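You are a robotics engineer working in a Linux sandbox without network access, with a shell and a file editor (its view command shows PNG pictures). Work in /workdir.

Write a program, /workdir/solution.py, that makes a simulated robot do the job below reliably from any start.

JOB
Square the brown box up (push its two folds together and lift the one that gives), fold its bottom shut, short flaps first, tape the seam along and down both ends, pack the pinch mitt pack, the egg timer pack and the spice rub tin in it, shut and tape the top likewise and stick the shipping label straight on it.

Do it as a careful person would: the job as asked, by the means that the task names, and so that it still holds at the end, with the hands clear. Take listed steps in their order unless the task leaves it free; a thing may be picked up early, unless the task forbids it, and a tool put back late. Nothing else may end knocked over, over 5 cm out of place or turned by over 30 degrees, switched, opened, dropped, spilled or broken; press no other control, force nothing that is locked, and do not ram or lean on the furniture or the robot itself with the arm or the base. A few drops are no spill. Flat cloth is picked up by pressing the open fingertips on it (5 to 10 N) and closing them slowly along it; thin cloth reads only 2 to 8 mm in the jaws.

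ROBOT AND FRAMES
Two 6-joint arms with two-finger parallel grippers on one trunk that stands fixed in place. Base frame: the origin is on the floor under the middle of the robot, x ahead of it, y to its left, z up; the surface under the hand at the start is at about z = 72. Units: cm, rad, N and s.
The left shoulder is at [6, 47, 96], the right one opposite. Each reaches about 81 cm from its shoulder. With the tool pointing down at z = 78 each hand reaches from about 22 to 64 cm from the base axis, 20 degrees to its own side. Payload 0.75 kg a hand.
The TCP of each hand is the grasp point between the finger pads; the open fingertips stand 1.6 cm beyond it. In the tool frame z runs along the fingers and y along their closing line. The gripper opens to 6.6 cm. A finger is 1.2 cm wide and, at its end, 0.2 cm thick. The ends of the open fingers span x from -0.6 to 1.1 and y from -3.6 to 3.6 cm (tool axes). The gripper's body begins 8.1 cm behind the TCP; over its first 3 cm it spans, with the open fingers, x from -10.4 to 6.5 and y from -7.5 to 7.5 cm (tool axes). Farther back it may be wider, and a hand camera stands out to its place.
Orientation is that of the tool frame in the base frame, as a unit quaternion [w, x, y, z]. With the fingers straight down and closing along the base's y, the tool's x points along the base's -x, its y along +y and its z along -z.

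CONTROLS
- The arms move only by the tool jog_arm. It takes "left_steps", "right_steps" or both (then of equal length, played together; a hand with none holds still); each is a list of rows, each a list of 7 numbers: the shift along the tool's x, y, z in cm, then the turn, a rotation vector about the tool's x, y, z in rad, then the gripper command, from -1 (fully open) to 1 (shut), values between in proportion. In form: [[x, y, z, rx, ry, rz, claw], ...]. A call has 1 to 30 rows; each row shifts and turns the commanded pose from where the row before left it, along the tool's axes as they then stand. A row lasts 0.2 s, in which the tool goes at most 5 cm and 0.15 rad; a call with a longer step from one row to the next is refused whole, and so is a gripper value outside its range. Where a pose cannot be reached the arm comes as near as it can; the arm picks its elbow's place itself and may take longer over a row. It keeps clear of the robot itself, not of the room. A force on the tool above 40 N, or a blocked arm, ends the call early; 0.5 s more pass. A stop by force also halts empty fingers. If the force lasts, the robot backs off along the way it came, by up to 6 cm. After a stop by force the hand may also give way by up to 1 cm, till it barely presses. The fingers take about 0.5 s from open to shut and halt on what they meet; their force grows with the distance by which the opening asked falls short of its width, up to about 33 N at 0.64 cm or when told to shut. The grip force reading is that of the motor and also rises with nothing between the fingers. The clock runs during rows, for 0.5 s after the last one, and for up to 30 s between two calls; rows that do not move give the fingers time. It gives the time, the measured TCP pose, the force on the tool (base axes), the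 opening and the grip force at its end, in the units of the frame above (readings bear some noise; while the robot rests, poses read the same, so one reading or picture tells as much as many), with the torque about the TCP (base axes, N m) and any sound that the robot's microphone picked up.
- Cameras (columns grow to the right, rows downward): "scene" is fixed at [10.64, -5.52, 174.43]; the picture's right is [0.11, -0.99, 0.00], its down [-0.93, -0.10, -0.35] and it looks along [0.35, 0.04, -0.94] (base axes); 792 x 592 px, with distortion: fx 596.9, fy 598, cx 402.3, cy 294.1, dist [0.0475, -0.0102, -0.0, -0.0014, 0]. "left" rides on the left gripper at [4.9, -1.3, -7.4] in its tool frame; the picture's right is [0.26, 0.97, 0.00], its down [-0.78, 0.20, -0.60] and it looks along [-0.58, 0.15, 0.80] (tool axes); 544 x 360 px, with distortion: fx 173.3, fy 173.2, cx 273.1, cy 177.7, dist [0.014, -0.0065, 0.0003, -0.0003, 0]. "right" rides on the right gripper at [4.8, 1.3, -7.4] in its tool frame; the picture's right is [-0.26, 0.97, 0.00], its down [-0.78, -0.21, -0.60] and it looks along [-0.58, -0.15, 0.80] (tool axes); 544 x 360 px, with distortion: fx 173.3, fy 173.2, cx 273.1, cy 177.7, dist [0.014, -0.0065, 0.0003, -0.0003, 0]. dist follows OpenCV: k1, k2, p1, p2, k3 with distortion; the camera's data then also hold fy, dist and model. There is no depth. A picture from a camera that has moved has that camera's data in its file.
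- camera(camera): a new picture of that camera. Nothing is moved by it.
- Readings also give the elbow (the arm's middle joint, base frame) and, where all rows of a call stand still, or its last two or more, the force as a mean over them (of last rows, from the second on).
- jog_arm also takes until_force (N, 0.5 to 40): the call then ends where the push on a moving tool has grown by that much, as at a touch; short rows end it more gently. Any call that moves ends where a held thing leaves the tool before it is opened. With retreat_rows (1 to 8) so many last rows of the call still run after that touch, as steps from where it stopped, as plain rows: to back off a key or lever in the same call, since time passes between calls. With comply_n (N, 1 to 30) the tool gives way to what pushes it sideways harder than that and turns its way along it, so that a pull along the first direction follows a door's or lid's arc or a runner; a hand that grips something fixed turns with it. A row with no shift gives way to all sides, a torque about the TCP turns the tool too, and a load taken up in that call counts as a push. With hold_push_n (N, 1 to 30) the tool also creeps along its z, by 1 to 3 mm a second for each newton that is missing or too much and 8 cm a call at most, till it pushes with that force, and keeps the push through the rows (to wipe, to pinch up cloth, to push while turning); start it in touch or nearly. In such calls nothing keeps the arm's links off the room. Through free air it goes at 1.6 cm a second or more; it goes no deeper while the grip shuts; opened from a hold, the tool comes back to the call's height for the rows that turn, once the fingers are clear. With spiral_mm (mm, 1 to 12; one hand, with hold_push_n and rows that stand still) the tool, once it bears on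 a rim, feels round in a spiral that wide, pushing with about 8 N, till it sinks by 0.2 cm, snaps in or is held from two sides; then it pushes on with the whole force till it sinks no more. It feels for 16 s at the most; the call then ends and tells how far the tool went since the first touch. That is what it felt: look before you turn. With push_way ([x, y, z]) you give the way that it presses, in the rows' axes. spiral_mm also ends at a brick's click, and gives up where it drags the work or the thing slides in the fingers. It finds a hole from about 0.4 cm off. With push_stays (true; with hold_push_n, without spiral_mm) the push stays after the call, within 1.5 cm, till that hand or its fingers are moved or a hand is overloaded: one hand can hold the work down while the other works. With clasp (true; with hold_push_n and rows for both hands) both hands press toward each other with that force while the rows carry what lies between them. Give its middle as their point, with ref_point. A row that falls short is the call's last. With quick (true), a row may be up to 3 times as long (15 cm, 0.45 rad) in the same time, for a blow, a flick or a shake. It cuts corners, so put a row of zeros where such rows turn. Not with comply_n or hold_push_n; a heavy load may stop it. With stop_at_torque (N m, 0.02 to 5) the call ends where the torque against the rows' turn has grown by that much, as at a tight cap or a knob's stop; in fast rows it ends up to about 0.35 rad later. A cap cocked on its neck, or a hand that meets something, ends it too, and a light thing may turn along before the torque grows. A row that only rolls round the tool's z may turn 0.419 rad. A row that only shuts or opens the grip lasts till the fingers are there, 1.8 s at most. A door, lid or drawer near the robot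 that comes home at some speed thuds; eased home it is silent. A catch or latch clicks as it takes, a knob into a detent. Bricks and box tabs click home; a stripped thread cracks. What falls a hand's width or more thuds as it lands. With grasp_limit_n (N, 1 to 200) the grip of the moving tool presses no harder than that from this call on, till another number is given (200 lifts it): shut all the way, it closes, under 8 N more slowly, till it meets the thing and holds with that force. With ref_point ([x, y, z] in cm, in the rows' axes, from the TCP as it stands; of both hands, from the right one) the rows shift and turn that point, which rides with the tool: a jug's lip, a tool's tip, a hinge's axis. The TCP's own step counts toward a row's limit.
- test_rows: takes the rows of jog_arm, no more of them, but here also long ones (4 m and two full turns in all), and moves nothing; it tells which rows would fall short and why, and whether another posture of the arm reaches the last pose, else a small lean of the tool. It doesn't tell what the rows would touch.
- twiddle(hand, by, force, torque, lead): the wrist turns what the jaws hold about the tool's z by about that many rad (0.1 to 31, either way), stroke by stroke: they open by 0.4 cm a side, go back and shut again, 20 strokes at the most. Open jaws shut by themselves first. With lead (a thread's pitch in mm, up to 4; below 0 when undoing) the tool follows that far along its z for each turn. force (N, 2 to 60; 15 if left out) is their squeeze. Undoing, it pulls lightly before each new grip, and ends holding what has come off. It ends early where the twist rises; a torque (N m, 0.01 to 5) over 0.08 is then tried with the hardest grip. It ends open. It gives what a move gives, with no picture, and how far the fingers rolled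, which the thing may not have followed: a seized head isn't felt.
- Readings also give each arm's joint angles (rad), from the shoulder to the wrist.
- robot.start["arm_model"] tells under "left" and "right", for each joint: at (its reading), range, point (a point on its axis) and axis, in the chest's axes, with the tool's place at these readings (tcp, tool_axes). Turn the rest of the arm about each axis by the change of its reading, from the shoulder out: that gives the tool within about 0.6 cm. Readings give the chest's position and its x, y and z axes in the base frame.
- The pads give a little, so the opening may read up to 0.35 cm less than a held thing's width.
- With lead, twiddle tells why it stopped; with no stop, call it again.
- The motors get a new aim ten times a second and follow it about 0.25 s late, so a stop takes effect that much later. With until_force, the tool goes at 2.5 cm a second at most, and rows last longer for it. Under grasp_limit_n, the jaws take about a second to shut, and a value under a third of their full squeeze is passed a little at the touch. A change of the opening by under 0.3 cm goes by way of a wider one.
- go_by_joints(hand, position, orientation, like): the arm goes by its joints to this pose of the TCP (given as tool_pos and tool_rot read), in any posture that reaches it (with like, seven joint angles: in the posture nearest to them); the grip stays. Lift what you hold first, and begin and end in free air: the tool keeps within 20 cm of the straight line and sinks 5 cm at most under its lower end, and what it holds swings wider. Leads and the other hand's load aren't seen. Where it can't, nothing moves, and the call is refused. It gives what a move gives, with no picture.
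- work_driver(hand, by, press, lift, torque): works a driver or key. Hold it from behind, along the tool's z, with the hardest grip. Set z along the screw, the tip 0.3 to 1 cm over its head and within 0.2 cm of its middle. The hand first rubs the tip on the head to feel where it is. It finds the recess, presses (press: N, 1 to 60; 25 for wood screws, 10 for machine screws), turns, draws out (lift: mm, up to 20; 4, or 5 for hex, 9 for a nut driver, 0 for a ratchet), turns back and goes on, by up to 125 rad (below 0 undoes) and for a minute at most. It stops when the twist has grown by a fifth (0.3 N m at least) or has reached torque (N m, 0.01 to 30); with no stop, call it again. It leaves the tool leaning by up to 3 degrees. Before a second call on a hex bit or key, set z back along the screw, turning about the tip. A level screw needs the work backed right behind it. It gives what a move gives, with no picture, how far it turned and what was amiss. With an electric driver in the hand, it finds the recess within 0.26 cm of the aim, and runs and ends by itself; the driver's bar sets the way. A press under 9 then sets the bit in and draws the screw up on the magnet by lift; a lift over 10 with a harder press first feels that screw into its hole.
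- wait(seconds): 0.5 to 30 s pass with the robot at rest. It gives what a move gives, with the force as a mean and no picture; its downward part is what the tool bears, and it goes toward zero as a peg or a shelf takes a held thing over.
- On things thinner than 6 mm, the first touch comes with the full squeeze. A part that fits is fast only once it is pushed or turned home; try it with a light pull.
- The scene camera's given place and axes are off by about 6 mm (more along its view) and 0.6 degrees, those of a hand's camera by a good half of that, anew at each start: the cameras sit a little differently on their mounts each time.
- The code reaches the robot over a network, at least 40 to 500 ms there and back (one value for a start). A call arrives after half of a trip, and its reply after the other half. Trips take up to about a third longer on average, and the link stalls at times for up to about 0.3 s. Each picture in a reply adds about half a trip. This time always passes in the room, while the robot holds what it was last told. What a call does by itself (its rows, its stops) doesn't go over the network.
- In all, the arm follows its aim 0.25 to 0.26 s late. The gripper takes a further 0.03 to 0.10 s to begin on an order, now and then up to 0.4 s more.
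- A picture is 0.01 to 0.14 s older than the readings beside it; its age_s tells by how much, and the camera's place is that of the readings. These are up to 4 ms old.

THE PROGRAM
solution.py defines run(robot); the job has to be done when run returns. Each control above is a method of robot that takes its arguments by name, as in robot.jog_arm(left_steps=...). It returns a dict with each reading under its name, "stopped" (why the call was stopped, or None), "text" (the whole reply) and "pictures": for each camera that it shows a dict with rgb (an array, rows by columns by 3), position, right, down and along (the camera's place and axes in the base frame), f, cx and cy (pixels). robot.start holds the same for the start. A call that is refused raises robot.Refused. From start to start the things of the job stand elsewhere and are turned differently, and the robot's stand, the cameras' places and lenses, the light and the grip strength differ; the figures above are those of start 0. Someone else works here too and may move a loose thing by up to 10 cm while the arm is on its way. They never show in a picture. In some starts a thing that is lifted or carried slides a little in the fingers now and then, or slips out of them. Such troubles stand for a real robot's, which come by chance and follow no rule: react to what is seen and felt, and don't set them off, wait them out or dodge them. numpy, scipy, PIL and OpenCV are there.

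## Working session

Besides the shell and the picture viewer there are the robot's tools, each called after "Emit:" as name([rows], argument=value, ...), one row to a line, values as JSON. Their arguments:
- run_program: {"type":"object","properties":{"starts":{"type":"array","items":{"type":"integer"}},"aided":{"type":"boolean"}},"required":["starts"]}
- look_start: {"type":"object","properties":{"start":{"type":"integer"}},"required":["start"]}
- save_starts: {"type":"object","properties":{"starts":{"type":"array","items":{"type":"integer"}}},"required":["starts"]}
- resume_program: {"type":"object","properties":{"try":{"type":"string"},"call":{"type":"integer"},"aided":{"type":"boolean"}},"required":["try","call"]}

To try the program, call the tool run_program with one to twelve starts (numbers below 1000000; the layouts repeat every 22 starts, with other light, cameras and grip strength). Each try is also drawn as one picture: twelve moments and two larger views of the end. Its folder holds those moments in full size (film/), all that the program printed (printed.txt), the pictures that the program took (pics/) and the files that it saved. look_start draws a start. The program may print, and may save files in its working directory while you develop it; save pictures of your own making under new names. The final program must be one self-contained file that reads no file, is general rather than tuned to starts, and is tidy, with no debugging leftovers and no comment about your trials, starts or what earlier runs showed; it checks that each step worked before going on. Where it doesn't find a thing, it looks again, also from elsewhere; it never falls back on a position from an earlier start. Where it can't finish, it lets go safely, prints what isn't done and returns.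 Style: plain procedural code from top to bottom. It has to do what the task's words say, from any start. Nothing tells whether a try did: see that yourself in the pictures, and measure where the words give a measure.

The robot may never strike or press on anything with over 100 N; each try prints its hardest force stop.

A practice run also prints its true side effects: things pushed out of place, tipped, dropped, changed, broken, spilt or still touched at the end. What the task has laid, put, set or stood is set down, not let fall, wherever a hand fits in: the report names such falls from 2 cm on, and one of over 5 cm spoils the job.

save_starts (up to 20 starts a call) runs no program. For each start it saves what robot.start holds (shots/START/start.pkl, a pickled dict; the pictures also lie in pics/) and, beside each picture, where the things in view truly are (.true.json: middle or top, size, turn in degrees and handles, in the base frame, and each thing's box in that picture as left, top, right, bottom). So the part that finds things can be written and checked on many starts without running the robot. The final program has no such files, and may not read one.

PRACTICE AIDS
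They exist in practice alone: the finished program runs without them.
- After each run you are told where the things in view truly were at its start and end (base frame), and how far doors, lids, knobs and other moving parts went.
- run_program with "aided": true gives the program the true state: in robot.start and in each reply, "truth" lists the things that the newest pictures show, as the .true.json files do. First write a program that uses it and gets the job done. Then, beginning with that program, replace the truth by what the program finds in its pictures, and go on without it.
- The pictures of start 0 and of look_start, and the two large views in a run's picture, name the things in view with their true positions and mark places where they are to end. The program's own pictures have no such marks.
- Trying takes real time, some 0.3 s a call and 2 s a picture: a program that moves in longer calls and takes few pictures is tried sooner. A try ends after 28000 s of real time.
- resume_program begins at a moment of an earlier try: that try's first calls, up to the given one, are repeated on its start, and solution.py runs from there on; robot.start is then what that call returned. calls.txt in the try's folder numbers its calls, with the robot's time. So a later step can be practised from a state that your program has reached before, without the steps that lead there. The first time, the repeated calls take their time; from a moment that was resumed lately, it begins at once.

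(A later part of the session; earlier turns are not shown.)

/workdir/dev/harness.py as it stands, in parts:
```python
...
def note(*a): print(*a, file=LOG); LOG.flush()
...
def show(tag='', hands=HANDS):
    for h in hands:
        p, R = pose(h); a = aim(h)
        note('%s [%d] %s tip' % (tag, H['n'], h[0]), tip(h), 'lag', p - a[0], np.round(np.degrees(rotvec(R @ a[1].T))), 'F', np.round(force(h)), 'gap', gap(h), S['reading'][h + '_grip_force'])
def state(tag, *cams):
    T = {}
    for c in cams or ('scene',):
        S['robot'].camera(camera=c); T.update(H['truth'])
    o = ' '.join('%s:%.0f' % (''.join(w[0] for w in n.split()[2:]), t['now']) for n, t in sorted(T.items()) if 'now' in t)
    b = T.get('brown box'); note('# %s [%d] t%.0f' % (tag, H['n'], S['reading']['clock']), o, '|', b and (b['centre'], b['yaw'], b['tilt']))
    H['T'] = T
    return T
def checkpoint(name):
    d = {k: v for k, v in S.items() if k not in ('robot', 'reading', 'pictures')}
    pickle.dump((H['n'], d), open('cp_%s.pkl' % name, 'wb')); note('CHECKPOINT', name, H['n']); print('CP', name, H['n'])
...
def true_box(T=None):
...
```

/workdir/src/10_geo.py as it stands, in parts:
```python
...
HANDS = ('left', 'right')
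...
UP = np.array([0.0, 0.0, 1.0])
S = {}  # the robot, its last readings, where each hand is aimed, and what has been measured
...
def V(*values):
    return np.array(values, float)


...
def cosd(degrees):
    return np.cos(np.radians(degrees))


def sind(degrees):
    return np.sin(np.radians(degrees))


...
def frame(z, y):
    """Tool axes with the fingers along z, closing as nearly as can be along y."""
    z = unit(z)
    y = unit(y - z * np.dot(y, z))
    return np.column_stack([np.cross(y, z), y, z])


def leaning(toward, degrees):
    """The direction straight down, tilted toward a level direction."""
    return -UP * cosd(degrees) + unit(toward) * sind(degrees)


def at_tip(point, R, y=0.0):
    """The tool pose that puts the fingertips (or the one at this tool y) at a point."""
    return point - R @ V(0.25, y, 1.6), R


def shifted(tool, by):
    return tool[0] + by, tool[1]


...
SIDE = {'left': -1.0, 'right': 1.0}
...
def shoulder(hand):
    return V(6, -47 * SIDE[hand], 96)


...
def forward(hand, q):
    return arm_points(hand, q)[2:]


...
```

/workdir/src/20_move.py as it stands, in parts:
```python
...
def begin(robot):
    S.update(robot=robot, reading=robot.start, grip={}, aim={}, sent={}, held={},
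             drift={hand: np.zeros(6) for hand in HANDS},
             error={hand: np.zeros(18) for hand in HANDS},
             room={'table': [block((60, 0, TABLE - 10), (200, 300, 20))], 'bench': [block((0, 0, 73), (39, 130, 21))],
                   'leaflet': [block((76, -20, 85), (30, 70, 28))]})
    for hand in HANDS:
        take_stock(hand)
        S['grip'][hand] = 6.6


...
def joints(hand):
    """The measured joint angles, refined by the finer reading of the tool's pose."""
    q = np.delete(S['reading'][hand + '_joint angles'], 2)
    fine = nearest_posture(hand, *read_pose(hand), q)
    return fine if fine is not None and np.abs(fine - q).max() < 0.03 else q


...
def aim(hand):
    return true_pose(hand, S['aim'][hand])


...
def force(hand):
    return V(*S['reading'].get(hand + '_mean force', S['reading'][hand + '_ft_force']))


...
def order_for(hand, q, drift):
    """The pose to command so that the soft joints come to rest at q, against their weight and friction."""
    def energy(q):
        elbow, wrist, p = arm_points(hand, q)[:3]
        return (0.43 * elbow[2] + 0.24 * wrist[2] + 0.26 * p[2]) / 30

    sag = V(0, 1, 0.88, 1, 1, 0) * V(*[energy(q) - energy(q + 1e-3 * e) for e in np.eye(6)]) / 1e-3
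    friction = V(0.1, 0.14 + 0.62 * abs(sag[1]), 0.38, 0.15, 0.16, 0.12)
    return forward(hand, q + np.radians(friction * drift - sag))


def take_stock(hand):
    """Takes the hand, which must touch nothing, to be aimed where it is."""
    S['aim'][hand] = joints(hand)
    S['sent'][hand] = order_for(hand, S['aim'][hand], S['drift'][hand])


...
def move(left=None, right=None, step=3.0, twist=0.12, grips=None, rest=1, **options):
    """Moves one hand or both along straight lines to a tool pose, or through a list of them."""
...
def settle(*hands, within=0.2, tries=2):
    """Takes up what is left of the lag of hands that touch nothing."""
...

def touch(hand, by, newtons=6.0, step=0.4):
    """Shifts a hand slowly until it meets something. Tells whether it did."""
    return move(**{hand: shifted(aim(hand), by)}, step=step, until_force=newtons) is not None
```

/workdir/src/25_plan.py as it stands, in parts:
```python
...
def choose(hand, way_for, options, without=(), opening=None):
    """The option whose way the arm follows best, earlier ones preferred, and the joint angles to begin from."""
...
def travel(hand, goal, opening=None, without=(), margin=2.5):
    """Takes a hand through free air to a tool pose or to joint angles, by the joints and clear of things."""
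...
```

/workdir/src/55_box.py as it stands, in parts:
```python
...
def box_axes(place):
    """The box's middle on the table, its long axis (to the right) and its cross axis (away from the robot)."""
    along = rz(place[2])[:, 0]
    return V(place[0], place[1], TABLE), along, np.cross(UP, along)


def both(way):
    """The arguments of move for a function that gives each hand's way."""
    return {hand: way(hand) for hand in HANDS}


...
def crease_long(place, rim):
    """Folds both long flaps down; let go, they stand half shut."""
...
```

```bash
cd /workdir; cat src/25_plan.py src/55_box.py src/60_gun.py
```

```text
# ---------------------------------------------------------------- keeping clear of things

def hand_points(hand, opening):
    """Points on the outside of the gripper, in tool axes."""
    half = opening / 2
    one_side = [(-0.4, half, 1.6), (0.9, half, 1.6), (-1.3, half + 1.1, -2), (2.0, half + 1.1, -2),
                (-2.3, half + 2.2, -5.5), (3.3, half + 2.2, -5.5), (-2.3, half, -5.5), (3.3, half, -5.5),
                (-2, 7.5, -8.1), (2, 7.5, -8.1), (-2, 7.5, -11), (2, 7.5, -11), (-2, 3.7, -8.1), (2, 3.7, -8.1),
                (4.5, 3, -10.5), (-10.4, 2.2, -11.8), (-8.5, 2.2, -10), (-6, 2.2, -12), (-7.5, 2.2, -15.5),
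                (3, 3, -15), (-3, 3, -15), (3, 3.5, -21), (-3, 3.5, -21)]
    lens = [(x, SIDE[hand] * y, z) for x, y, z in ((6.5, 1.3, -8), (5, 1.3, -6.9), (5.5, 2.6, -8), (5.5, 0, -8))]
    return np.vstack([one_side, V(*one_side) * V(1, -1, 1), lens])


def arm_cloud(hand, q, opening=None):
    """Points on the gripper, on what it holds and under the forearm."""
    elbow, wrist = arm_points(hand, q)[:2]
    p, R = true_pose(hand, q)
    points = hand_points(hand, S['grip'][hand] if opening is None else opening)
    points = np.vstack([points, S['held'].get(hand, np.zeros((0, 3)))])
    return np.vstack([points @ R.T + p, [elbow + (wrist - elbow) * t - 3.5 * UP for t in (0.3, 0.55, 0.8)]])


def block(middle, size, R=np.eye(3)):
    return V(*middle), R, V(*size) / 2


def clearance(points, blocks):
    """The least distance of any point from any block; below zero where one is inside."""
    least = np.inf
    for middle, R, half in blocks:
        d = np.abs((points - middle) @ R) - half
        least = min(least, (np.linalg.norm(np.maximum(d, 0), axis=1) + np.minimum(d.max(1), 0)).min())
    return least


def room(without=()):
    return [one for name, blocks in S['room'].items() if name not in without for one in blocks]


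def other_arm(hand):
    """Blocks around the other hand and its forearm."""
    other = HANDS[hand == 'left']
    elbow, wrist, p, R = arm_points(other, S['aim'][other])
    blocks = [block(p + R @ V(0.3, 0, -3), (5, S['grip'][other] + 4, 9), R), block(p + R @ V(1.5, 0, -9.5), (9, 15, 4), R),
              block(p + R @ V(-3.5, 0, -13), (14, 6, 6), R), block(p + R @ V(0, 0, -19), (7, 7, 8), R),
              block((elbow + wrist) / 2, (7, 7, 30), frame(wrist - elbow, np.cross(UP, wrist - elbow)))]
    if other in S['held']:
        low, high = S['held'][other].min(0), S['held'][other].max(0)
        blocks.append(block(p + R @ (low + high) / 2, high - low, R))
    return blocks


def path_clearance(hand, path, blocks):
    return clearance(np.vstack([arm_cloud(hand, q) for q in path]), blocks)


def pointing(hand, p, target, roll=0.0):
    """Joint angles that put the tool at p, pointing at a target, with this angle of the last joint."""
    z = unit(target - p)
    for q in sorted(postures(hand, p, frame(z, V(0.3, 1, 0.1))), key=lambda q: abs(q[3])):
        q[5] = roll
        if allowed(q, 0.1):
            return q
    return None


def raised(hand, q, by):
    p, R = true_pose(hand, q)
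    back = unit((shoulder(hand) - p) * V(1, 1, 0))
    for draw in (0, 0.5, 1):
        up = joints_for(hand, (p + (UP + draw * back) * by, R), q)
        if allowed(up):
            return up
    return q


def ease(hand, way, blocks=(), opening=None):
    """How easily an arm follows a list of tool poses (below 0: not at all), and from which joint angles."""
    rows = [way[0]] + straight({hand: way[0]}, {hand: way}, 3.0, 0.12)[hand]
    best = (-np.inf, None)
    for q in joints_for(hand, way[0]):
        path = follow(hand, rows, q)
        if path is not None:
            path = np.array(path)
            spare = np.minimum(path - Q_LOW, Q_HIGH - path).min(0)
            score = min(1, np.abs(path[:, 4]).min() / 0.45, spare.min() / 0.2, (path[:, 2].min() - CRANK) / 0.4)
            if blocks:
                score = min(score, clearance(np.vstack([arm_cloud(hand, q, opening) for q in path]), blocks) / 2)
            best = max(best, (score - 0.02 * np.abs(path[:, 3]).mean(), q), key=lambda entry: entry[0])
    return best


def choose(hand, way_for, options, without=(), opening=None):
    """The option whose way the arm follows best, earlier ones preferred, and the joint angles to begin from."""
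    best, blocks = (0, None, None), room(without)
    for option in options:
        score, q = ease(hand, way_for(option), blocks, opening)
        if score > best[0] + (0.05 if best[2] is not None else 0):
            best = score, option, q
        if score > 0.9:
            break
    note('   choose', hand, best[:2])
    if best[2] is None:
        raise Trouble('the %s hand has no way to do the next step' % hand)
    return best[1:]


def travel(hand, goal, opening=None, without=(), margin=2.5):
    """Takes a hand through free air to a tool pose or to joint angles, by the joints and clear of things."""
    if opening is not None:
        S['grip'][hand] = opening
    start, blocks = S['aim'][hand], room(without) + other_arm(hand)
    goals = joints_for(hand, goal) if isinstance(goal, tuple) else [goal]
    if not goals:
        raise Trouble('a place is out of the %s hand\'s reach' % hand)
    end = min(goals, key=lambda q: np.abs(q - start).sum() + abs(q[3]))
    need = min(margin, path_clearance(hand, [start], blocks) - 0.3, path_clearance(hand, [end], blocks) - 0.3)
    routes = [[]] + [[raised(hand, start, by), raised(hand, end, by)] for by in (5, 10, 18)]
    for x, y, z in ((32, 22, 106), (30, 36, 108)):
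        p = V(x, -y * SIDE[hand], z)
        via = pointing(hand, p, p - UP, (start[5] + end[5]) / 2)
        routes += [[via], [raised(hand, start, 10), via, raised(hand, end, 10)]]
    best = (-np.inf, None)
    for route in routes:
        stops = [start] + route + [end]
        path = [q for a, b in zip(stops, stops[1:]) for q in joint_line(hand, a, b)]
        best = max(best, (path_clearance(hand, path, blocks), path), key=lambda entry: entry[0])
        if best[0] >= need:
            break
    if best[0] < min(need, 0.5) - 0.7:
        raise Trouble('the %s hand finds no free way' % hand)
    if run_joints(hand, best[1]) and run_joints(hand, joint_line(hand, S['aim'][hand], end)):
        raise Trouble('the %s hand was stopped on its way' % hand)


def park(hand):
    p = V(30, -34 * SIDE[hand], 104)
    travel(hand, pointing(hand, p, p - UP))




# ---------------------------------------------------------------- turning the box and creasing its flaps

LONG, WIDE, HIGH, FLAP = 12.4, 8.4, 5.05, 8.2  # half the outer length, width and wall height; a flap's length


def box_axes(place):
    """The box's middle on the table, its long axis (to the right) and its cross axis (away from the robot)."""
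    along = rz(place[2])[:, 0]
    return V(place[0], place[1], TABLE), along, np.cross(UP, along)


def both(way):
    """The arguments of move for a function that gives each hand's way."""
    return {hand: way(hand) for hand in HANDS}


def end_grasp(hand, style, middle, heading, swing, out):
    """An open hand with one fingertip so far out from an end wall and the other, which keeps it square, a little more."""
    lean, offset, side = style
    along = rz(heading)[:, 0]
    outward = along * SIDE[hand]
    radial = UP * cosd(swing + offset) + np.cross(UP, along) * sind(swing + offset)
    spread = np.cross(radial, along)
    R = turn(np.cross(spread, outward), 3) @ frame(-outward * cosd(lean) - radial * sind(lean), side * SIDE[hand] * spread)
    return at_tip(middle + outward * (LONG + 0.4 + out), R, -3.4 * side * SIDE[hand])


def quarter_turn(place, goal, start, end, near, low=0.0):
    """Clasps the box by its end walls, lets it swing near side up as it rises, and sets it down at goal.

    start and end tell how far the box reaches below the middle of its walls before and after; the fingertips
    are that much nearer and lower than this middle, so that the box hangs straight under them.
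    """
    def stop(angle, lift, out):
        at = place + (goal - place) * angle / 90
        middle, _, across = box_axes(at)
        height = (start - low) * cosd(angle) + (end + near) * sind(angle)
        return middle - across * np.interp(angle, (0, 90), (near, low)) + UP * (height + lift), at[2], angle - 45, out

    top = np.hypot(start - low, end + near) - end - near + 1.5
    stops = [stop(0, 0, 2), stop(0, 0, -1.3)] + [stop(angle, 1.5, -1.3) for angle in range(10, 61, 10)]
    stops += [stop(75, top + 0.3, -1.3), stop(90, top, -1.3), stop(90, -0.2, -1.3), stop(90, -0.2, 2.5)]
    ways = {}
    for hand in HANDS:
        def way(style):
            return [end_grasp(hand, style, *stop) for stop in stops]
        style, q = choose(hand, way, [(lean, offset, side) for lean in (40, 32, 24) for offset in (0, -12, 12) for side in (1, -1)], ['box'], 6.6)
        travel(hand, q, 6.6)
        ways[hand] = way(style)
    settle(*HANDS)
    for i, j, step in ((1, 2, 0.6), (2, 5, 1), (5, 8, 1), (8, 10, 1), (10, 11, 0.6), (11, 12, 0.6)):
        move(**both(lambda hand: ways[hand][i:j]), step=step, twist=0.1)
        show('turn'); state('turn%d' % j); true_box()


def crease_short(place, rim):
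    """Bends both short flaps well past shut, so that they stay shut."""
    middle, along, across = box_axes(place)

    def pushing(hand, angle, radius=4.2, off=0.0):
        outward = along * SIDE[hand]
        flap, face = UP * cosd(angle) - outward * sind(angle), outward * cosd(angle) + UP * sind(angle)
        R = frame(leaning(-outward, np.interp(angle, (0, 150), (50, 15))), np.cross(outward, UP))
        return at_tip(middle + outward * 12 + UP * (rim - 0.6) + flap * radius + face * (0.8 + off), R)

    for hand in HANDS:
        travel(hand, ease(hand, [pushing(hand, 0, off=3)] + [pushing(hand, angle) for angle in range(0, 156, 15)])[1], 2.0)
    for a0, a1 in ((0, 45), (45, 90), (90, 155)):
        move(**both(lambda hand: [pushing(hand, angle) for angle in np.linspace(a0, a1, 6)]), step=0.7)
        show('short'); state('short%d' % a1)
    move(**both(lambda hand: [pushing(hand, angle) for angle in (120, 100, 80)] + [pushing(hand, 80, off=11)]), step=1.5)


def crease_long(place, rim):
    """Folds both long flaps down; let go, they stand half shut."""
    middle, along, across = box_axes(place)

    def pushing(hand, style, angle, radius=5.5, off=0.0):
        outward, own = across * SIDE[hand], along * SIDE[hand]
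        flap, face = UP * cosd(angle) - outward * sind(angle), outward * cosd(angle) + UP * sind(angle)
        back = own * cosd(style[0]) + outward * sind(style[0])
        R = frame(leaning(-back, style[1]), np.cross(back, UP))
        return at_tip(middle + outward * 8 + own * (0.3 + angle / 60) + UP * (rim - 0.2) + flap * radius + face * (0.8 + off), R)

    def way(hand, style):
        return [shifted(pushing(hand, style, 0, off=3), UP * 5), pushing(hand, style, 0, off=2)] + [pushing(hand, style, angle) for angle in range(0, 101, 10)]

    styles = {}
    for hand in HANDS:
        styles[hand], q = choose(hand, lambda style: way(hand, style), [(a, b) for b in (48, 40, 56) for a in (20, 10, 0)], ['box'], 0)
        travel(hand, q, 0.0)
    for a0, a1 in ((1, 8), (8, 13)):
        move(**both(lambda hand: way(hand, styles[hand])[a0:a1]), step=0.7)
        show('long'); state('long%d' % a1)
    move(**both(lambda hand: [pushing(hand, styles[hand], angle) for angle in (80, 60, 40)] + [pushing(hand, styles[hand], 40, off=5)]), step=1.5)


# ---------------------------------------------------------------- the tape gun
# Its axes: u from the handle to the head, v to the left and w up, as it lies on the table.

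ROLLER, ROLL, GRIP = V(14.2, -5.2, 0), V(3.6, 0.8, 0), V(-4.5, -1.7, 0)
GUN_TO_TOOL = np.diag([-1.0, 1, -1])


def gun_points():
    angles = np.linspace(0, 2 * np.pi, 16, endpoint=False)
    ring = np.stack([np.cos(angles), np.sin(angles), 0 * angles], 1)
    return np.vstack([ROLLER + 1.2 * ring + V(0, 0, w) for w in (-2.9, 2.6)] + [ROLL + 5.5 * ring + V(0, 0, w) for w in (-2.5, 2.5)]
                     + [[(u, v, w) for v in (-2.8, -0.6) for u, w in ((-3.5, -2.9), (-15.3, -1.5), (-15.3, 1.5))]])


GUN = gun_points()


def gun_tool(roller, G):
    """The tool pose that puts the held gun's roller at a point, with the gun's axes G."""
    return roller + G @ (GRIP - ROLLER), G @ GUN_TO_TOOL


def upright(heading, lean):
    """The gun's axes when it stands on its roller and leans toward a level heading (rad), the way it is drawn."""
    way = rz(heading)[:, 0]
    u, w = -UP * cosd(lean) - way * sind(lean), np.cross(UP, way)
    return np.column_stack([u, np.cross(w, u), w])


def roll_over(p, G0):
    """Tool poses that roll the gun up from its side, its head resting on the table."""
    way = []
    for angle in range(0, 91, 10):
        G = G0 @ turn((1, 0, 0), angle) @ turn((0, 0, 1), -np.interp(angle, (45, 90), (0, 20)))
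        height = max(-((GUN - GRIP) @ G.T)[:, 2].min(), 0) if angle else p[2] - TABLE
        way.append((V(p[0], p[1], TABLE + height) - G0[:, 1] * 3 * angle / 90, G @ GUN_TO_TOOL))
    return way


def take_gun(middle, heading):
    G0 = rz(heading)
    p = middle + G0 @ V(-4.5, -1.5, -0.3)
    way = roll_over(p, G0)
    way.append((way[-1][0] + UP * 17 + G0[:, 0] * 6, upright(heading + np.pi, 20) @ GUN_TO_TOOL))
    above = shifted(way[0], UP * 7)
    travel('right', ease('right', [above] + way)[1], 5.0)
    move(right=shifted(way[0], UP * 3), step=1.5)
    settle('right')
    move(right=way[0], step=1)
    settle('right')
    set_grip('right', 0)
    move(right=way[1:-1], step=1, twist=0.08)
    move(right=way[-1], step=1.5, twist=0.1)
    S['held']['right'] = (GUN - GRIP) @ GUN_TO_TOOL
```

```bash
cd /workdir; cat dev/harness.py dev/mk.sh dev/L dev/e12.py dev/e13.py dev/e14.py dev/e15.py dev/load.py
```

```text
# ======== development harness ========
import pickle, sys, traceback, time
np.set_printoptions(precision=2, suppress=True, linewidth=170)
LOG = open('log.txt', 'w'); H = dict(n=0, pic=0, truth={})
def note(*a): print(*a, file=LOG); LOG.flush()
class Proxy:
    def __init__(s, r): s.r = r; s.start = r.start; s.Refused = r.Refused
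    def __getattr__(s, k):
        def f(**a):
            r = getattr(s.r, k)(**a); H['n'] += 1
            if r.get('truth'): H['truth'] = {t['name']: t for t in r['truth']}
            if k == 'camera':
                H['pic'] = H['n']; H['last'] = r['pictures'][a['camera']]
                pickle.dump((H['last'], H['truth'], {x: y for x, y in S['reading'].items() if x not in ('pictures', 'text')}, S['error'], S.get('scene error')), open('%03d_%s.pkl' % (H['n'], a['camera']), 'wb'))
                cv2.imwrite('%03d_%s.png' % (H['n'], a['camera']), H['last']['rgb'][:, :, ::-1])
            else:
                x = [l for l in r['text'].split('\n') if not l.startswith(('clock', 'left_', 'right_', 'chest', 'left joints', 'right joints', 'truth', 'stops so'))]
                if x: note('   call', H['n'], [l[:200] for l in x])
            return r
        return f
def show(tag='', hands=HANDS):
    for h in hands:
        p, R = pose(h); a = aim(h)
        note('%s [%d] %s tip' % (tag, H['n'], h[0]), tip(h), 'lag', p - a[0], np.round(np.degrees(rotvec(R @ a[1].T))), 'F', np.round(force(h)), 'gap', gap(h), S['reading'][h + '_grip_force'])
def state(tag, *cams):
    T = {}
    for c in cams or ('scene',):
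        S['robot'].camera(camera=c); T.update(H['truth'])
    o = ' '.join('%s:%.0f' % (''.join(w[0] for w in n.split()[2:]), t['now']) for n, t in sorted(T.items()) if 'now' in t)
    b = T.get('brown box'); note('# %s [%d] t%.0f' % (tag, H['n'], S['reading']['clock']), o, '|', b and (b['centre'], b['yaw'], b['tilt']))
    H['T'] = T
    return T
def checkpoint(name):
    d = {k: v for k, v in S.items() if k not in ('robot', 'reading', 'pictures')}
    pickle.dump((H['n'], d), open('cp_%s.pkl' % name, 'wb')); note('CHECKPOINT', name, H['n']); print('CP', name, H['n'])
def run(robot):
    begin(Proxy(robot))
    H['truth'] = {t['name']: t for t in robot.start.get('truth') or []}
    if RESUME:
        H['n'], d = pickle.load(open(RESUME, 'rb')); S.update(d); H['n'] = CALL or H['n']
    try:
        experiment()
    except Exception:
        note(traceback.format_exc()); print(traceback.format_exc()[-600:])
def true_box(T=None):
    T = T or H['T']; g = lambda n: V(*T['brown box ' + n]['centre']) if 'brown box ' + n in T else None
    l, r = g('left wall'), g('right wall')
    if l is None or r is None:
        for c in ('left', 'right'):
            S['robot'].camera(camera=c); T.update(H['truth'])
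        l, r = g('left wall'), g('right wall')
    c = (l + r) / 2; note('   true box', c, np.degrees(np.arctan2(*(r - l)[1::-1])).round(1), 'dz', round(r[2] - l[2], 2))
    return V(c[0], c[1], np.arctan2(*(r - l)[1::-1]))
_play = play; H['data'] = []
def play(paths, rest=1, **options):
    r = _play(paths, rest, **options)
    if not r:
        for h in paths:
            q = joints(h); H['data'].append((h, nearest_posture(h, *S['sent'][h], q), q, V(*S['reading'][h + '_ft_force']), V(*S['reading'][h + '_wrist_torque'])))
        pickle.dump(H['data'], open('data.pkl', 'wb'))
    return r
#!/bin/bash
# mk.sh experiment.py [checkpoint.pkl]
cd /workdir; cat src/*.py dev/harness.py $1 > solution.py
if [ -n "$2" ]; then echo "RESUME = '/workdir/$2'" >> solution.py; else echo "RESUME = None" >> solution.py; fi
echo "CALL = ${3:-0}" >> solution.py
python3 -m py_compile solution.py
#!/bin/bash
cd /workdir; R=$(ls -d runs/* | tail -1); echo $R; cut -c1-${1:-170} $R/log.txt
def experiment():
    for h in HANDS: take_stock(h)
    state('0'); place = true_box(); goal = V(37, -13, -np.pi / 2)
    S['room']['box'] = [block((*place[:2], 80.4), (24.8, 26.4, 16.8), rz(place[2]))]
    S['room']['tray'] = [block((41.4, 23.9, 74), (13, 25, 5), rz(np.radians(43)))]
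    S['room']['gun'] = [block((42.2, -50.3, 75), (30.7, 12.5, 5.8), rz(np.radians(-7)))]
    quarter_turn(place, goal, WIDE, HIGH + FLAP, 3.3); place = true_box(); checkpoint('stood')
    S['room']['box'] = [block((*place[:2], 85.2), (24.8, 16.8, 26.4), rz(place[2]))]
    crease_short(place, 18.3); state('short'); place = true_box(); checkpoint('short')
    crease_long(place, 18.3); state('long'); place = true_box(); checkpoint('long')
def experiment():
    state('0'); place = true_box(); middle, along, across = box_axes(place); rim = 18.3
    def pushing(hand, angle, radius=4.2, off=0.0):
        outward = along * SIDE[hand]
        flap, face = UP * cosd(angle) - outward * sind(angle), outward * cosd(angle) + UP * sind(angle)
        R = frame(leaning(-outward, np.interp(angle, (0, 90, 150, 180), (50, 29, 14, -6 if hand == "right" else 14))), np.cross(outward, UP))
        return at_tip(middle + outward * 12 + UP * (rim - 0.6) + flap * radius + face * (0.8 + off), R)
    for hand in HANDS:
        travel(hand, ease(hand, [pushing(hand, 0, off=3)] + [pushing(hand, angle) for angle in range(0, 181, 15)])[1], 2.0)
    def go(a0, a1, off=0): move(**both(lambda hand: [pushing(hand, angle, off=off) for angle in np.linspace(a0, a1, 8)]), step=0.7); state('at%d' % a1)
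    go(0, 45); show(); go(45, 100); go(100, 100, 5); go(80, 150); show(); go(150, 60, 1); go(80, 150); S['robot'].wait(seconds=20); state('w'); go(150, 60, 1)
    go(80, 170); show(); go(170, 60, 1); go(80, 188); show(); go(180, 60, 1); S['robot'].wait(seconds=20); state('w')
    move(**both(lambda hand: pushing(hand, 80, off=11)), step=1.5); state('end'); checkpoint('short')
def experiment():
    state('0'); place = true_box()
    crease_long(place, 18.3); state('long'); place = true_box()
    park('left')
    take_gun(V(42.2, -50.3, 74.9), np.radians(-7)); show('gun', ['right']); state('gun'); note(S['aim']); checkpoint('gun')
def experiment():
    state('0'); place = true_box(); middle, along, across = box_axes(place)
    # press on the rim in several directions, and move in free air
    R = {h: frame(leaning(-along * SIDE[h], 35), np.cross(along * SIDE[h], UP)) for h in HANDS}
    for h in HANDS: travel(h, at_tip(middle + along * SIDE[h] * 16 + UP * 15, R[h]), 6.6)
    for d in (1, -0.5, -1.5, -2.5):
        for up, side in ((0, 0), (0.7, 0), (-0.7, 0.7), (0, -0.7)):
            move(**both(lambda h: at_tip(middle + along * SIDE[h] * (12.8 + d) + UP * (15 + up) + across * side * SIDE[h] * 0.5, turn(along, side * 3) @ R[h])), step=0.6, rest=2)
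    move(**both(lambda h: at_tip(middle + along * SIDE[h] * 18 + UP * 15, R[h])), step=1)
    for h in HANDS:
        park(h); q0 = S['aim'][h]
        for k in range(8): play({h: joint_line(h, S['aim'][h], q0 + np.random.uniform(-1, 1, 6) * V(0.2, 0.1, 0.1, 1, 0.4, 1))}, rest=2)
import glob,pickle,json,sys,time
for f in sorted(glob.glob('/workdir/src/*.py')): exec(compile(open(f).read(),f,'exec'))
np.set_printoptions(precision=2, suppress=True, linewidth=170)
def TT(st):
    T={}
    for s in (st,(st+22)%44):
        if s>39: continue
        for c in ('left','right','scene'):
            for t in json.load(open(f'/workdir/shots/{s}/pics/000_{c}.true.json'))['things']: T.setdefault(t['name'],t)
    return T
class FakeRobot: pass
def fake(st):
    r=FakeRobot(); r.start=pickle.load(open(f'/workdir/shots/{st}/start.pkl','rb')); S.clear(); begin(r); return r
def shot(path):
    pic,T,rd,err,se=pickle.load(open(path,'rb')); S.update(reading=rd,error=err)
    if se is not None: S['scene error']=se
    return prepared(path.split('_')[-1][:-4],pic),T
def rectify(cam,origin,a,b,ar,br,k=30):
    u,v=np.meshgrid(np.arange(ar[0],ar[1],1/k),np.arange(br[1],br[0],-1/k))
    im=cv2.remap(cam['rgb'],*[np.ascontiguousarray(x) for x in np.moveaxis(project(cam,origin+u[...,None]*a+v[...,None]*b).astype(np.float32),-1,0)],cv2.INTER_CUBIC)[:,:,::-1].copy()
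    for x in range(int(np.ceil(ar[0])),int(ar[1])+1):
        for y in range(int(np.ceil(br[0])),int(br[1])+1):
            cv2.circle(im,(int((x-ar[0])*k),int((br[1]-y)*k)),2 if x%5==0 and y%5==0 else 1,(255,255,0) if x%5==0 or y%5==0 else (0,200,0),-1)
        if x%5==0: cv2.putText(im,str(x),(int((x-ar[0])*k),12),0,0.45,(255,0,0))
    for y in range(int(np.ceil(br[0])),int(br[1])+1):
        if y%5==0: cv2.putText(im,str(y),(0,int((br[1]-y)*k)),0,0.45,(255,0,0))
    return im
```

```bash
cd /workdir; cat src/30_see.py src/40_flat.py src/45_survey.py
```

```text
# ---------------------------------------------------------------- cameras

FINGER_PARTS = (((0.1, 0, 1.7), (1.5, 0.3, 1.7), (3.0, 0, -4.3), (2.9, 1.6, -4.3), (-1.4, 0, -5.5), (-0.5, 0, -6.6)),
                ((3.6, 0, -5.0), (3.3, 2.2, -4.5), (3.4, 2.4, -6.0), (3.0, 0, -6.7), (-0.5, 0, -6.7), (2.8, 2.0, -6.9)))


def project(cam, points):
    d = np.asarray(points, float) - cam['position']
    z = np.maximum(d @ cam['along'], 0.05)
    x, y = np.clip(d @ cam['right'] / z, -6, 6), np.clip(d @ cam['down'] / z, -6, 6)
    k1, k2, p1, p2 = cam['dist'][:4]
    r2 = np.minimum(x * x + y * y, 3.8)
    radial = 1 + k1 * r2 + k2 * r2 * r2
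    return np.stack([cam['cx'] + cam['f'] * (x * radial + 2 * p1 * x * y + p2 * (r2 + 2 * x * x)),
                     cam['cy'] + cam['fy'] * (y * radial + p1 * (r2 + 2 * y * y) + 2 * p2 * x * y)], -1)


def rays(cam, pixels):
    K = np.array([[cam['f'], 0, cam['cx']], [0, cam['fy'], cam['cy']], [0, 0, 1.0]])
    flat = cv2.undistortPoints(np.asarray(pixels, float).reshape(-1, 1, 2), K, V(*cam['dist'])).reshape(-1, 2)
    return flat[:, :1] * cam['right'] + flat[:, 1:] * cam['down'] + cam['along']


def on_plane(cam, pixels, point, normal=UP):
    d = rays(cam, pixels)
    return cam['position'] + d * ((point - cam['position']) @ normal / (d @ normal))[:, None]


def sample(image, pixels):
    pixels = np.asarray(pixels, np.float32)
    if pixels.ndim == 2:
        return sample(image, pixels[None])[0]
    return cv2.remap(image, pixels[..., 0], pixels[..., 1], cv2.INTER_LINEAR)


def nudged(cam, by):
    """The camera shifted by by[:3] and turned by by[3:] about its pivot (for a hand, the TCP)."""
    R = rot(by[3:6])
    return dict(cam, position=cam['pivot'] + by[:3] + R @ (cam['position'] - cam['pivot']),
                right=R @ cam['right'], down=R @ cam['down'], along=R @ cam['along'])


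def hand_error(hand, q, error):
    """The shift and turn from a hand camera's given pose to its real one."""
    (p0, R0), (p, R) = forward(hand, q), true_pose(hand, q, error)
    return np.r_[p + R @ error[12:15] - p0, rotvec(R @ rot(error[15:18]) @ R0.T)]


def prepared(name, picture):
    """A picture with its colour planes, what the fingers leave free of it, and its corrected camera."""
    cam = {key: picture[key] for key in ('rgb', 'position', 'right', 'down', 'along', 'f', 'fy', 'cx', 'cy', 'dist')}
    cam['soft'] = cv2.GaussianBlur(picture['rgb'].astype(np.float32), (0, 0), 0.7)
    cam['hsv'] = cv2.cvtColor(cam['soft'] / 255, cv2.COLOR_RGB2HSV)
    free = np.ones(cam['rgb'].shape[:2], np.uint8)
    if name == 'scene':
        cam['pivot'], correction = cam['position'], S.get('scene error', np.zeros(6))
    else:
        p, R = read_pose(name)
        for side in (-1, 1):
            for part in FINGER_PARTS:
                corners = (V(*part) + V(0, gap(name) / 2, 0)) * V(1, side, 1) @ R.T + p
                cv2.fillConvexPoly(free, cv2.convexHull(project(cam, corners).astype(np.int32)), 0)
        cam.update(pivot=p, joints=joints(name))
        correction = hand_error(name, cam['joints'], S['error'][name])
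    cam['free'] = cv2.erode(free, np.ones((7, 7), np.uint8), borderValue=0).astype(np.float32)
    return dict(nudged(cam, correction), name=name, given=cam, pivot=cam['pivot'] + correction[:3])


def look(name):
    return prepared(name, S['robot'].camera(camera=name)['pictures'][name])


def coloured(cam, hue, saturation, value):
    """The mask of pixels within these ranges; the hue's may pass through 0 degrees."""
    h, s, v = np.moveaxis(cam['hsv'], -1, 0)
    return (((h - hue[0]) % 360 <= (hue[1] - hue[0]) % 360) & (s >= saturation[0]) & (s <= saturation[1])
            & (v >= value[0]) & (v <= value[1])).astype(np.float32)


def card_mask(cam, darkest=0.35):
    return coloured(cam, (22, 50), (0.22, 0.62), (darkest, 1))


def uncovered(cam):
    """The mask of pixels that show no dark part of the robot."""
    dark = ((cam['hsv'][..., 1] < 0.25) & (cam['hsv'][..., 2] < 0.42)).astype(np.uint8)
    dark = cv2.dilate(cv2.morphologyEx(dark, cv2.MORPH_OPEN, np.ones((7, 7), np.uint8)), np.ones((5, 5), np.uint8))
    return cam['free'] * (1 - dark)


def edge_points(edges, spacing=0.6):
    """Points along edges (start, end, outward direction), with each one's tangent and outward direction."""
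    rows = []
    for a, b, outward in edges:
        a, b = V(*a), V(*b)
        n = max(2, int(np.linalg.norm(b - a) / spacing))
        rows += [(a + (b - a) * t, unit(b - a), V(*outward)) for t in (np.arange(n) + 0.5) / n]
    return np.array(rows).transpose(1, 0, 2)


def find_edges(cam, points, tangents, outward, reach, inside, free):
    """Beside each projected point, the nearest strong edge that has the right colour on its inner side."""
    centre = project(cam, points)
    along = project(cam, points + 0.1 * tangents) - centre
    normal = np.stack([along[:, 1], -along[:, 0]], 1) / (np.linalg.norm(along, axis=1)[:, None] + 1e-9)
    normal *= np.sign(((project(cam, points + 0.1 * outward) - centre) * normal).sum(1) + 1e-9)[:, None]
    offsets = np.linspace(-reach, reach, int(min(8 * reach, 80)) + 1)
    line = centre[:, None] + offsets[None, :, None] * normal[:, None]
    step = 0.7 * normal[:, None]
    strength = np.linalg.norm(sample(cam['soft'], line + step) - sample(cam['soft'], line - step), axis=2)
    score = np.minimum(strength, 54 + 0.1 * strength) * np.exp(-0.5 * (offsets / reach) ** 2)
    score *= sample(inside, line - 2.5 * normal[:, None]) * sample(free, line)
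    best = score.argmax(1)
    return line[np.arange(len(best)), best], normal, score.max(1) > 12, sample(free, centre) > 0.5


def fit_edges(cams, shape, start, spread, inside, reaches, slack=(0.25, 0.006)):
    """Fits a shape's numbers, and a small error of each camera, to the edges in the pictures.

    shape(numbers) gives edge points, tangents and outward directions, and a function that tells which of
    them a camera can see. Returns the numbers, the cameras' errors, the count and the share of the
    visible points that lie on an edge, and the information matrix.
    """
    n = len(start)
    x0 = np.r_[start, np.zeros(6 * len(cams))]
    weight = 1 / np.r_[spread, np.tile(np.repeat(slack, 3), len(cams))]
    masks, x = [(inside(cam), uncovered(cam)) for cam in cams], x0.copy()

    def posed(x):
        return [nudged(cam, x[n + 6 * i:n + 6 * i + 6]) for i, cam in enumerate(cams)]

    for reach in reaches:
        points, tangents, outward, seen_by = shape(x[:n])
        found, visible = [], 0
        for cam, mask in zip(posed(x), masks):
            target, normal, good, free = find_edges(cam, points, tangents, outward, reach, *mask)
            seen = seen_by(cam) & ((points - cam['position']) @ cam['along'] > 2)
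            found.append((good & seen, target[good & seen], normal[good & seen]))
            visible += (seen & free).sum()

        def misses(x):
            points = shape(x[:n])[0]
            return np.concatenate([((project(cam, points[use]) - target) * normal).sum(1)
                                   for cam, (use, target, normal) in zip(posed(x), found)])

        scale = max(0.5, reach / 4)
        miss = misses(x)
        J = np.column_stack([(misses(x + 1e-4 * e) - miss) / 1e-4 for e in np.eye(len(x))])
        dx = np.zeros(len(x))
        for _ in range(8):
            w = 1 / (1 + ((miss + J @ dx) / scale) ** 2) / (2 * scale) ** 2
            information = J.T @ (J * w[:, None]) + np.diag(weight ** 2)
            dx = -np.linalg.solve(information, J.T @ (w * miss) + weight ** 2 * (x - x0))
        x = x + dx
    hits = int((np.abs(misses(x)) < 1.0).sum())
    return x[:n], x[n:].reshape(-1, 6), hits, hits / max(visible, 1), information


# ---------------------------------------------------------------- the flat box, and measuring the arms against it

def flat_edges():
    """The edges of the flat box's upper layer: x from the lower long wall's middle toward the right fold."""
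    edges = []
    for s in (1, -1):
        for a, b, outward in (((-11.6, 12.8), (3.6, 12.8), (0, 1)), ((4.4, 13.15), (27.6, 13.15), (0, 1)),
                              ((-11.7, 5.5), (-11.7, 12.6), (-1, 0)), ((27.7, 5.5), (27.7, 13), (1, 0)),
                              ((3.72, 5.5), (3.72, 12.6), (1, 0)), ((4.28, 5.5), (4.28, 12.6), (-1, 0))):
            ends = [(x, y * s, np.interp(x, (-12, 4), (0.78, 1.3))) for x, y in (a, b)]
            edges.append((*ends, (outward[0], outward[1] * s, 0)))
    return edge_points(edges)


FLAT = flat_edges()


def flat_shape(place):
    points, tangents, outward = FLAT @ rz(place[2]).T
    return points + V(place[0], place[1], TABLE), tangents, outward, lambda cam: np.ones(len(points), bool)


def search_flat(cam):
    """The place (x, y, heading) where a card-coloured rectangle of the flat box's size shows best."""
    colour, free = card_mask(cam, 0.45), uncovered(cam)
    vote = np.where(free > 0, 2 * colour - 1, 0).astype(np.float32)
    kernel = np.full((32, 46), -1.0, np.float32)
    kernel[3:-3, 3:-3] = 0.5
    u, v = np.meshgrid(np.arange(-55, 56.0), np.arange(-45, 46.0))
    best = (-np.inf, None)
    for heading in np.radians(np.arange(-135, -44, 3)):
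        grid = np.stack([u, v, 0 * u], -1) @ rz(heading).T + V(40, -20, TABLE + 1)
        score = cv2.matchTemplate(sample(vote, project(cam, grid)), kernel, cv2.TM_CCORR)
        i, j = np.unravel_index(score.argmax(), score.shape)
        middle = (grid[i + 15, j + 22] + grid[i + 16, j + 23]) / 2 - 8 * rz(heading)[:, 0]
        best = max(best, (score[i, j], (middle[0], middle[1], heading)), key=lambda entry: entry[0])
    return V(*best[1])


def camera_against_flat(cam, place):
    """How a camera's given pose has to be shifted and turned to see the flat box at this place."""
    hand, best = cam['name'] != 'scene', None
    for reaches in ((8, 5, 3, 2, 2), (18, 12, 8, 5, 3, 2, 2), (32, 24, 16, 10, 6, 3, 2, 2)):
        _, errors, hits, share, information = fit_edges([cam], lambda _: flat_shape(place), [], [], card_mask,
                                                        reaches, (1.5, 0.06) if hand else (1.5, 0.015))
        if best is None or hits > best[0]:
            best = hits, share, nudged(cam, errors[0]), information
        if share > 0.85:
            break
    hits, share, real, information = best
    if hits < 70 or share < 0.6:
        return None
    given = cam['given']
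    R = sum(np.outer(real[k], given[k]) for k in ('right', 'down', 'along'))
    shift = real['position'] - given['pivot'] - R @ (given['position'] - given['pivot'])
    floor = np.diag(np.repeat((0.15, 0.004) if hand else (0.03, 0.0005), 3) ** 2)
    weight = np.linalg.cholesky(np.linalg.inv(np.linalg.inv(information) + floor)).T
    return dict(name=cam['name'], joints=given.get('joints'), pivot=given['pivot'], place=place,
                shift=shift, turn=R, weight=weight)


ERROR_SPREAD = np.r_[np.radians([0.8, 0.8, 1.2, 2.5, 0.8, 1.8]), [0.6] * 3, [0.018] * 3, [0.2] * 3, [0.005] * 3]


def calibrate(views, place):
    """Finds the box's place and the errors of both arms and the scene camera that agree with all views."""
    spread = np.r_[[20, 20, 1], ERROR_SPREAD, ERROR_SPREAD, [0.5] * 3, [0.008] * 3]
    start = np.r_[place, np.zeros(42)]

    def misses(x):
        out = [(x - start) / spread]
        for view in views:
            R = rz(x[2] - view['place'][2])
            pivot = R @ (view['pivot'] + view['shift'] - V(*view['place'][:2], 0)) + V(x[0], x[1], 0)
            if view['name'] == 'scene':
                model = x[39:]
            else:
                model = hand_error(view['name'], view['joints'], x[3:21] if view['name'] == 'left' else x[21:39])
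            miss = view['weight'] @ np.r_[pivot - view['pivot'] - model[:3], rotvec(R @ view['turn']) - model[3:]]
            out.append(miss / (1 + miss @ miss / 40) ** 0.25)
        return np.concatenate(out)

    guess = np.r_[place, S['error']['left'], S['error']['right'], S.get('scene error', np.zeros(6))]
    x = least_squares(misses, guess, x_scale=spread, max_nfev=12).x
    S['error'], S['scene error'] = {'left': x[3:21], 'right': x[21:39]}, x[39:]
    return x[:3]


VIEWS = {'right': (((-4, -6, 24), 0.3), ((0, -22, 18), 0.0), ((-2, -18, 18), 1.6), ((-13, -6, 20), 1.7),
                   ((-2, 6, 22), 0.2), ((-4, -2, 22), -1.4)),
         'left': (((-6, 18, 24), 0.3), ((2, 26, 17), 0.0), ((0, 24, 18), 1.6), ((-12, 20, 20), 1.5),
                  ((-10, 14, 18), -1.4), ((2, 28, 26), -1.2))}


def survey():
    """Finds the flat box and looks at it from several postures of each arm, which tells the arms' errors."""
    scene = prepared('scene', S['robot'].start['pictures']['scene'])
    place = fit_edges([scene], flat_shape, search_flat(scene), (3, 3, 0.1), card_mask, (12, 8, 5, 3, 2))[0]
    views = [view for view in [camera_against_flat(scene, place)] if view]
    S['pictures'] = [scene]
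    for hand in HANDS:
        park(HANDS[hand == 'left'])
        for offset, roll in VIEWS[hand]:
            middle = V(place[0], place[1], TABLE) + 8 * rz(place[2])[:, 0]
            p = middle + offset
            p[0] = np.clip(p[0], 28, 44)
            for _ in range(8):
                q = pointing(hand, p, middle, roll)
                if q is not None and q[2] > 0.6:
                    break
                p = p + 3 * unit((shoulder(hand) - p) * V(0.3, 1, 0))
            travel(hand, q)
            S['pictures'].append(look(hand))
            view = camera_against_flat(S['pictures'][-1], place)
            if view:
                views.append(view)
                place = calibrate(views, place)
    S['flat'] = place
    return views
```

View /workdir/start0/pics/000_scene.png

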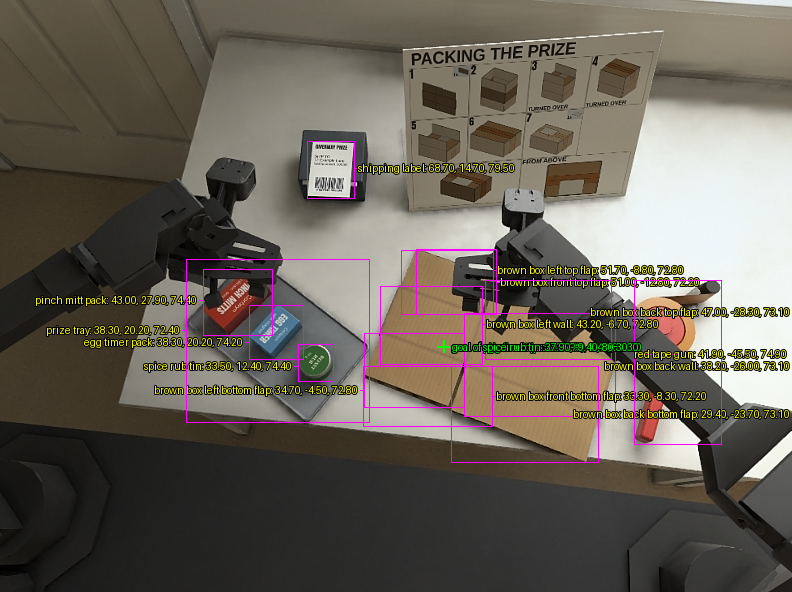

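```bash
cd /workdir; python3 - <<'E'
import re
p='src/20_move.py'; s=open(p).read()
s=s.replace("""             drift={hand: np.zeros(6) for hand in HANDS},
""","""             drift={hand: np.zeros(6) for hand in HANDS}, bias={hand: np.zeros(6) for hand in HANDS},
""")
s=s.replace("return forward(hand, q + np.radians(friction * drift - sag))","return forward(hand, q + S['bias'][hand] + np.radians(friction * drift - sag))")
s=s.replace("""    S['aim'][hand] = joints(hand)
    S['sent']""","""    S['aim'][hand], S['bias'][hand] = joints(hand), np.zeros(6)
    S['sent']""")
s=s.replace('''def touch(hand''','''def bear_up(*hands, gain=0.8, reach=3.3):
    """Commands each hand farther on by what its load has held it back, up to a reach that limits the force."""
    for hand in hands:
        q = S['aim'][hand]
        bias = S['bias'][hand] + gain * (q - joints(hand))
        arm = np.linalg.norm((aim(hand)[0] - shoulder(hand))[:2])
        most = V(reach / arm, 0.012, 0.01, 0.02, 0.01, 0.02)
        S['bias'][hand] = np.clip(bias, -most, most)


def relax(*hands):
    for hand in hands:
        S['bias'][hand] = np.zeros(6)


def touch(hand''')
open(p,'w').write(s)
p='src/55_box.py'; s=open(p).read()
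i=s.index('def crease_long')
s=s[:i]+'''def crease_long(place, rim):
    """Folds both long flaps down; let go, they stand half shut."""
    middle, along, across = box_axes(place)

    def pushing(hand, style, angle, off=0.0):
        outward, own = across * SIDE[hand], along * SIDE[hand]
        flap, face = UP * cosd(angle) - outward * sind(angle), outward * cosd(angle) + UP * sind(angle)
        back = own * cosd(style[0]) + outward * sind(style[0])
        R = frame(leaning(-back, style[1]), np.cross(back, UP))
        radius, aside = np.interp(angle, (40, 90), (7.0, 6.5)), np.interp(angle, (45, 90), (0, 1.2))
        return at_tip(middle + outward * 8 + own * aside + UP * (rim - 0.2) + flap * radius + face * (0.7 + off), R)

    def way(hand, style):
        return [shifted(pushing(hand, style, 0, off=3), UP * 4), pushing(hand, style, 0, off=2)] + [pushing(hand, style, angle) for angle in range(0, 91, 10)]

    styles = {}
    for hand in HANDS:
        styles[hand], q = choose(hand, lambda style: way(hand, style), [(a, b) for b in (48, 40, 56) for a in (20, 10, 0)], ['box'], 0)
        travel(hand, q, 0.0)
    move(**both(lambda hand: way(hand, styles[hand])[1]), step=1.5)
    settle(*HANDS)
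    for angle in (0, 6, 12, 18, 24, 30, 37, 45, 55, 65, 75, 85, 91):
        move(**both(lambda hand: pushing(hand, styles[hand], angle)), step=0.6)
        show('long%d' % angle); note('     bias', np.degrees(S['bias']['left']), np.degrees(S['bias']['right']))
        if angle in (12, 24, 37, 55, 75, 91): state('long%d' % angle); true_box()
        bear_up(*HANDS) if angle < 80 else relax(*HANDS)
    S['robot'].wait(seconds=25)
    move(**both(lambda hand: [pushing(hand, styles[hand], angle) for angle in (80, 60, 40)] + [pushing(hand, styles[hand], 40, off=5)]), step=1.5)


'''
open(p,'w').write(s)
E
cat > dev/e16.py <<'E'
def experiment():
    state('0'); place = true_box()
    crease_long(place, 18.3); state('long'); place = true_box(); checkpoint('long')
E
dev/mk.sh dev/e16.py runs/031_start3/cp_short.pkl
```

```text
(no output)
```

Emit:
resume_program(try="031_start3", call=129, aided=true)

```text
start 3: the program ran to its end; ended at 344 s after 27 calls; force stops 0; side effects: none; picture: runs/034_start3/film.png
truly, at the start (base frame, cm): brown box middle [39.9, -10.8, 72.2], turned -73.0 degrees; pinch mitt pack middle [47.4, 15.0, 74.4], turned 37.0 degrees; brown box inside top [35.6, -12.2, 80.3], turned -73.0 degrees; egg timer pack middle [41.5, 21.8, 74.2], turned 41.0 degrees; spice rub tin middle [35.5, 28.8, 74.4], turned 41.0 degrees; shipping label middle [66.6, 18.4, 79.5], turned -83.0 degrees; brown box left bottom flap middle [30.3, -9.6, 72.8], turned to 0.0 degrees (shut 90.0, open 0.0); prize tray middle [41.5, 21.8, 72.4], turned 41.0 degrees; brown box left wall middle [38.7, -7.0, 72.8], turned to 2.0 degrees (shut 90.0, open 0.0); brown box front bottom flap middle [31.2, -13.6, 72.2], turned to 0.0 degrees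 (shut 90.0, open 0.0); brown box left top flap middle [47.0, -4.4, 72.8], turned to 0.0 degrees (shut 90.0, open 0.0); brown box front top flap middle [48.6, -8.1, 72.2], turned to 0.0 degrees (shut 90.0, open 0.0); brown box back bottom flap middle [35.9, -28.8, 73.1], turned to 0.0 degrees (shut 90.0, open 0.0); brown box back wall middle [44.7, -26.1, 73.1], turned to 178.0 degrees (shut 90.0, open 0.0); brown box back top flap middle [53.4, -23.4, 73.1], turned to 0.0 degrees (shut 90.0, open 0.0); brown box right bottom flap middle [37.5, -32.5, 72.5], turned to -0.0 degrees (shut 90.0, open 0.0)
truly, at the end (base frame, cm): brown box middle [23.1, -11.7, 85.1], turned -93.0 degrees; pinch mitt pack middle [47.5, 17.2, 74.4], turned 39.0 degrees; brown box inside top [31.2, -12.1, 89.6], turned -93.0 degrees; egg timer pack middle [41.4, 23.8, 74.2], turned 42.0 degrees; spice rub tin middle [35.2, 30.6, 74.4], turned 42.0 degrees; shipping label middle [66.6, 18.4, 79.5], turned -83.0 degrees; brown box front bottom flap middle [24.5, -11.8, 94.0], turned to 19.9 degrees (shut 90.0, open 0.0); brown box back bottom flap middle [38.2, -12.5, 94.1], turned to 17.0 degrees (shut 90.0, open 0.0); brown box left bottom flap middle [31.7, -4.0, 89.6], turned to 92.7 degrees (shut 90.0, open 0.0); brown box right bottom flap middle [30.8, -20.3, 89.1], turned to 100.2 degrees (shut 90.0, open 0.0); brown box back wall middle [39.4, -12.5, 85.1], turned to 89.9 degrees (shut 90.0, open 0.0); brown box right wall middle [30.6, -24.3, 85.1], turned to 90.1 degrees (shut 90.0, open 0.0); brown box left wall middle [31.9, 0.1, 85.1], turned to 90.1 degrees (shut 90.0, open 0.0); brown box back top flap middle [39.4, -12.5, 76.0], turned to 1.0 degrees (shut 90.0, open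 0.0); brown box front top flap middle [23.1, -11.7, 76.0], turned to 0.3 degrees (shut 90.0, open 0.0); brown box right top flap middle [30.6, -24.3, 76.4], turned to -0.0 degrees (shut 90.0, open 0.0)
truly, parts that move: brown box left bottom flap turns from 90 (shut) to 0 (open) degrees: 0 at the start, 0 to 93.1 on the way, 92.7 at the end; brown box left wall turns from 90 (shut) to 0 (open) degrees: 2 at the start, 2 to 92.3 on the way, 90.1 at the end; brown box front bottom flap turns from 90 (shut) to 0 (open) degrees: 0 at the start, -1.5 to 32.7 on the way, 19.9 at the end; brown box left top flap turns from 90 (shut) to 0 (open) degrees: 0 at the start, 0 to 1.2 on the way, 1.1 at the end; brown box front top flap turns from 90 (shut) to 0 (open) degrees: 0 at the start, -1.1 to 1.9 on the way, 0.3 at the end; brown box back bottom flap turns from 90 (shut) to 0 (open) degrees: 0 at the start, 0 to 28.6 on the way, 17 at the end; brown box back wall turns from 90 (shut) to 0 (open) degrees: 178 at the start, 87.7 to 178 on the way, 89.9 at the end; brown box back top flap turns from 90 (shut) to 0 (open) degrees: 0 at the start, 0 to 4.8 on the way, 1 at the end
CP long 156
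```

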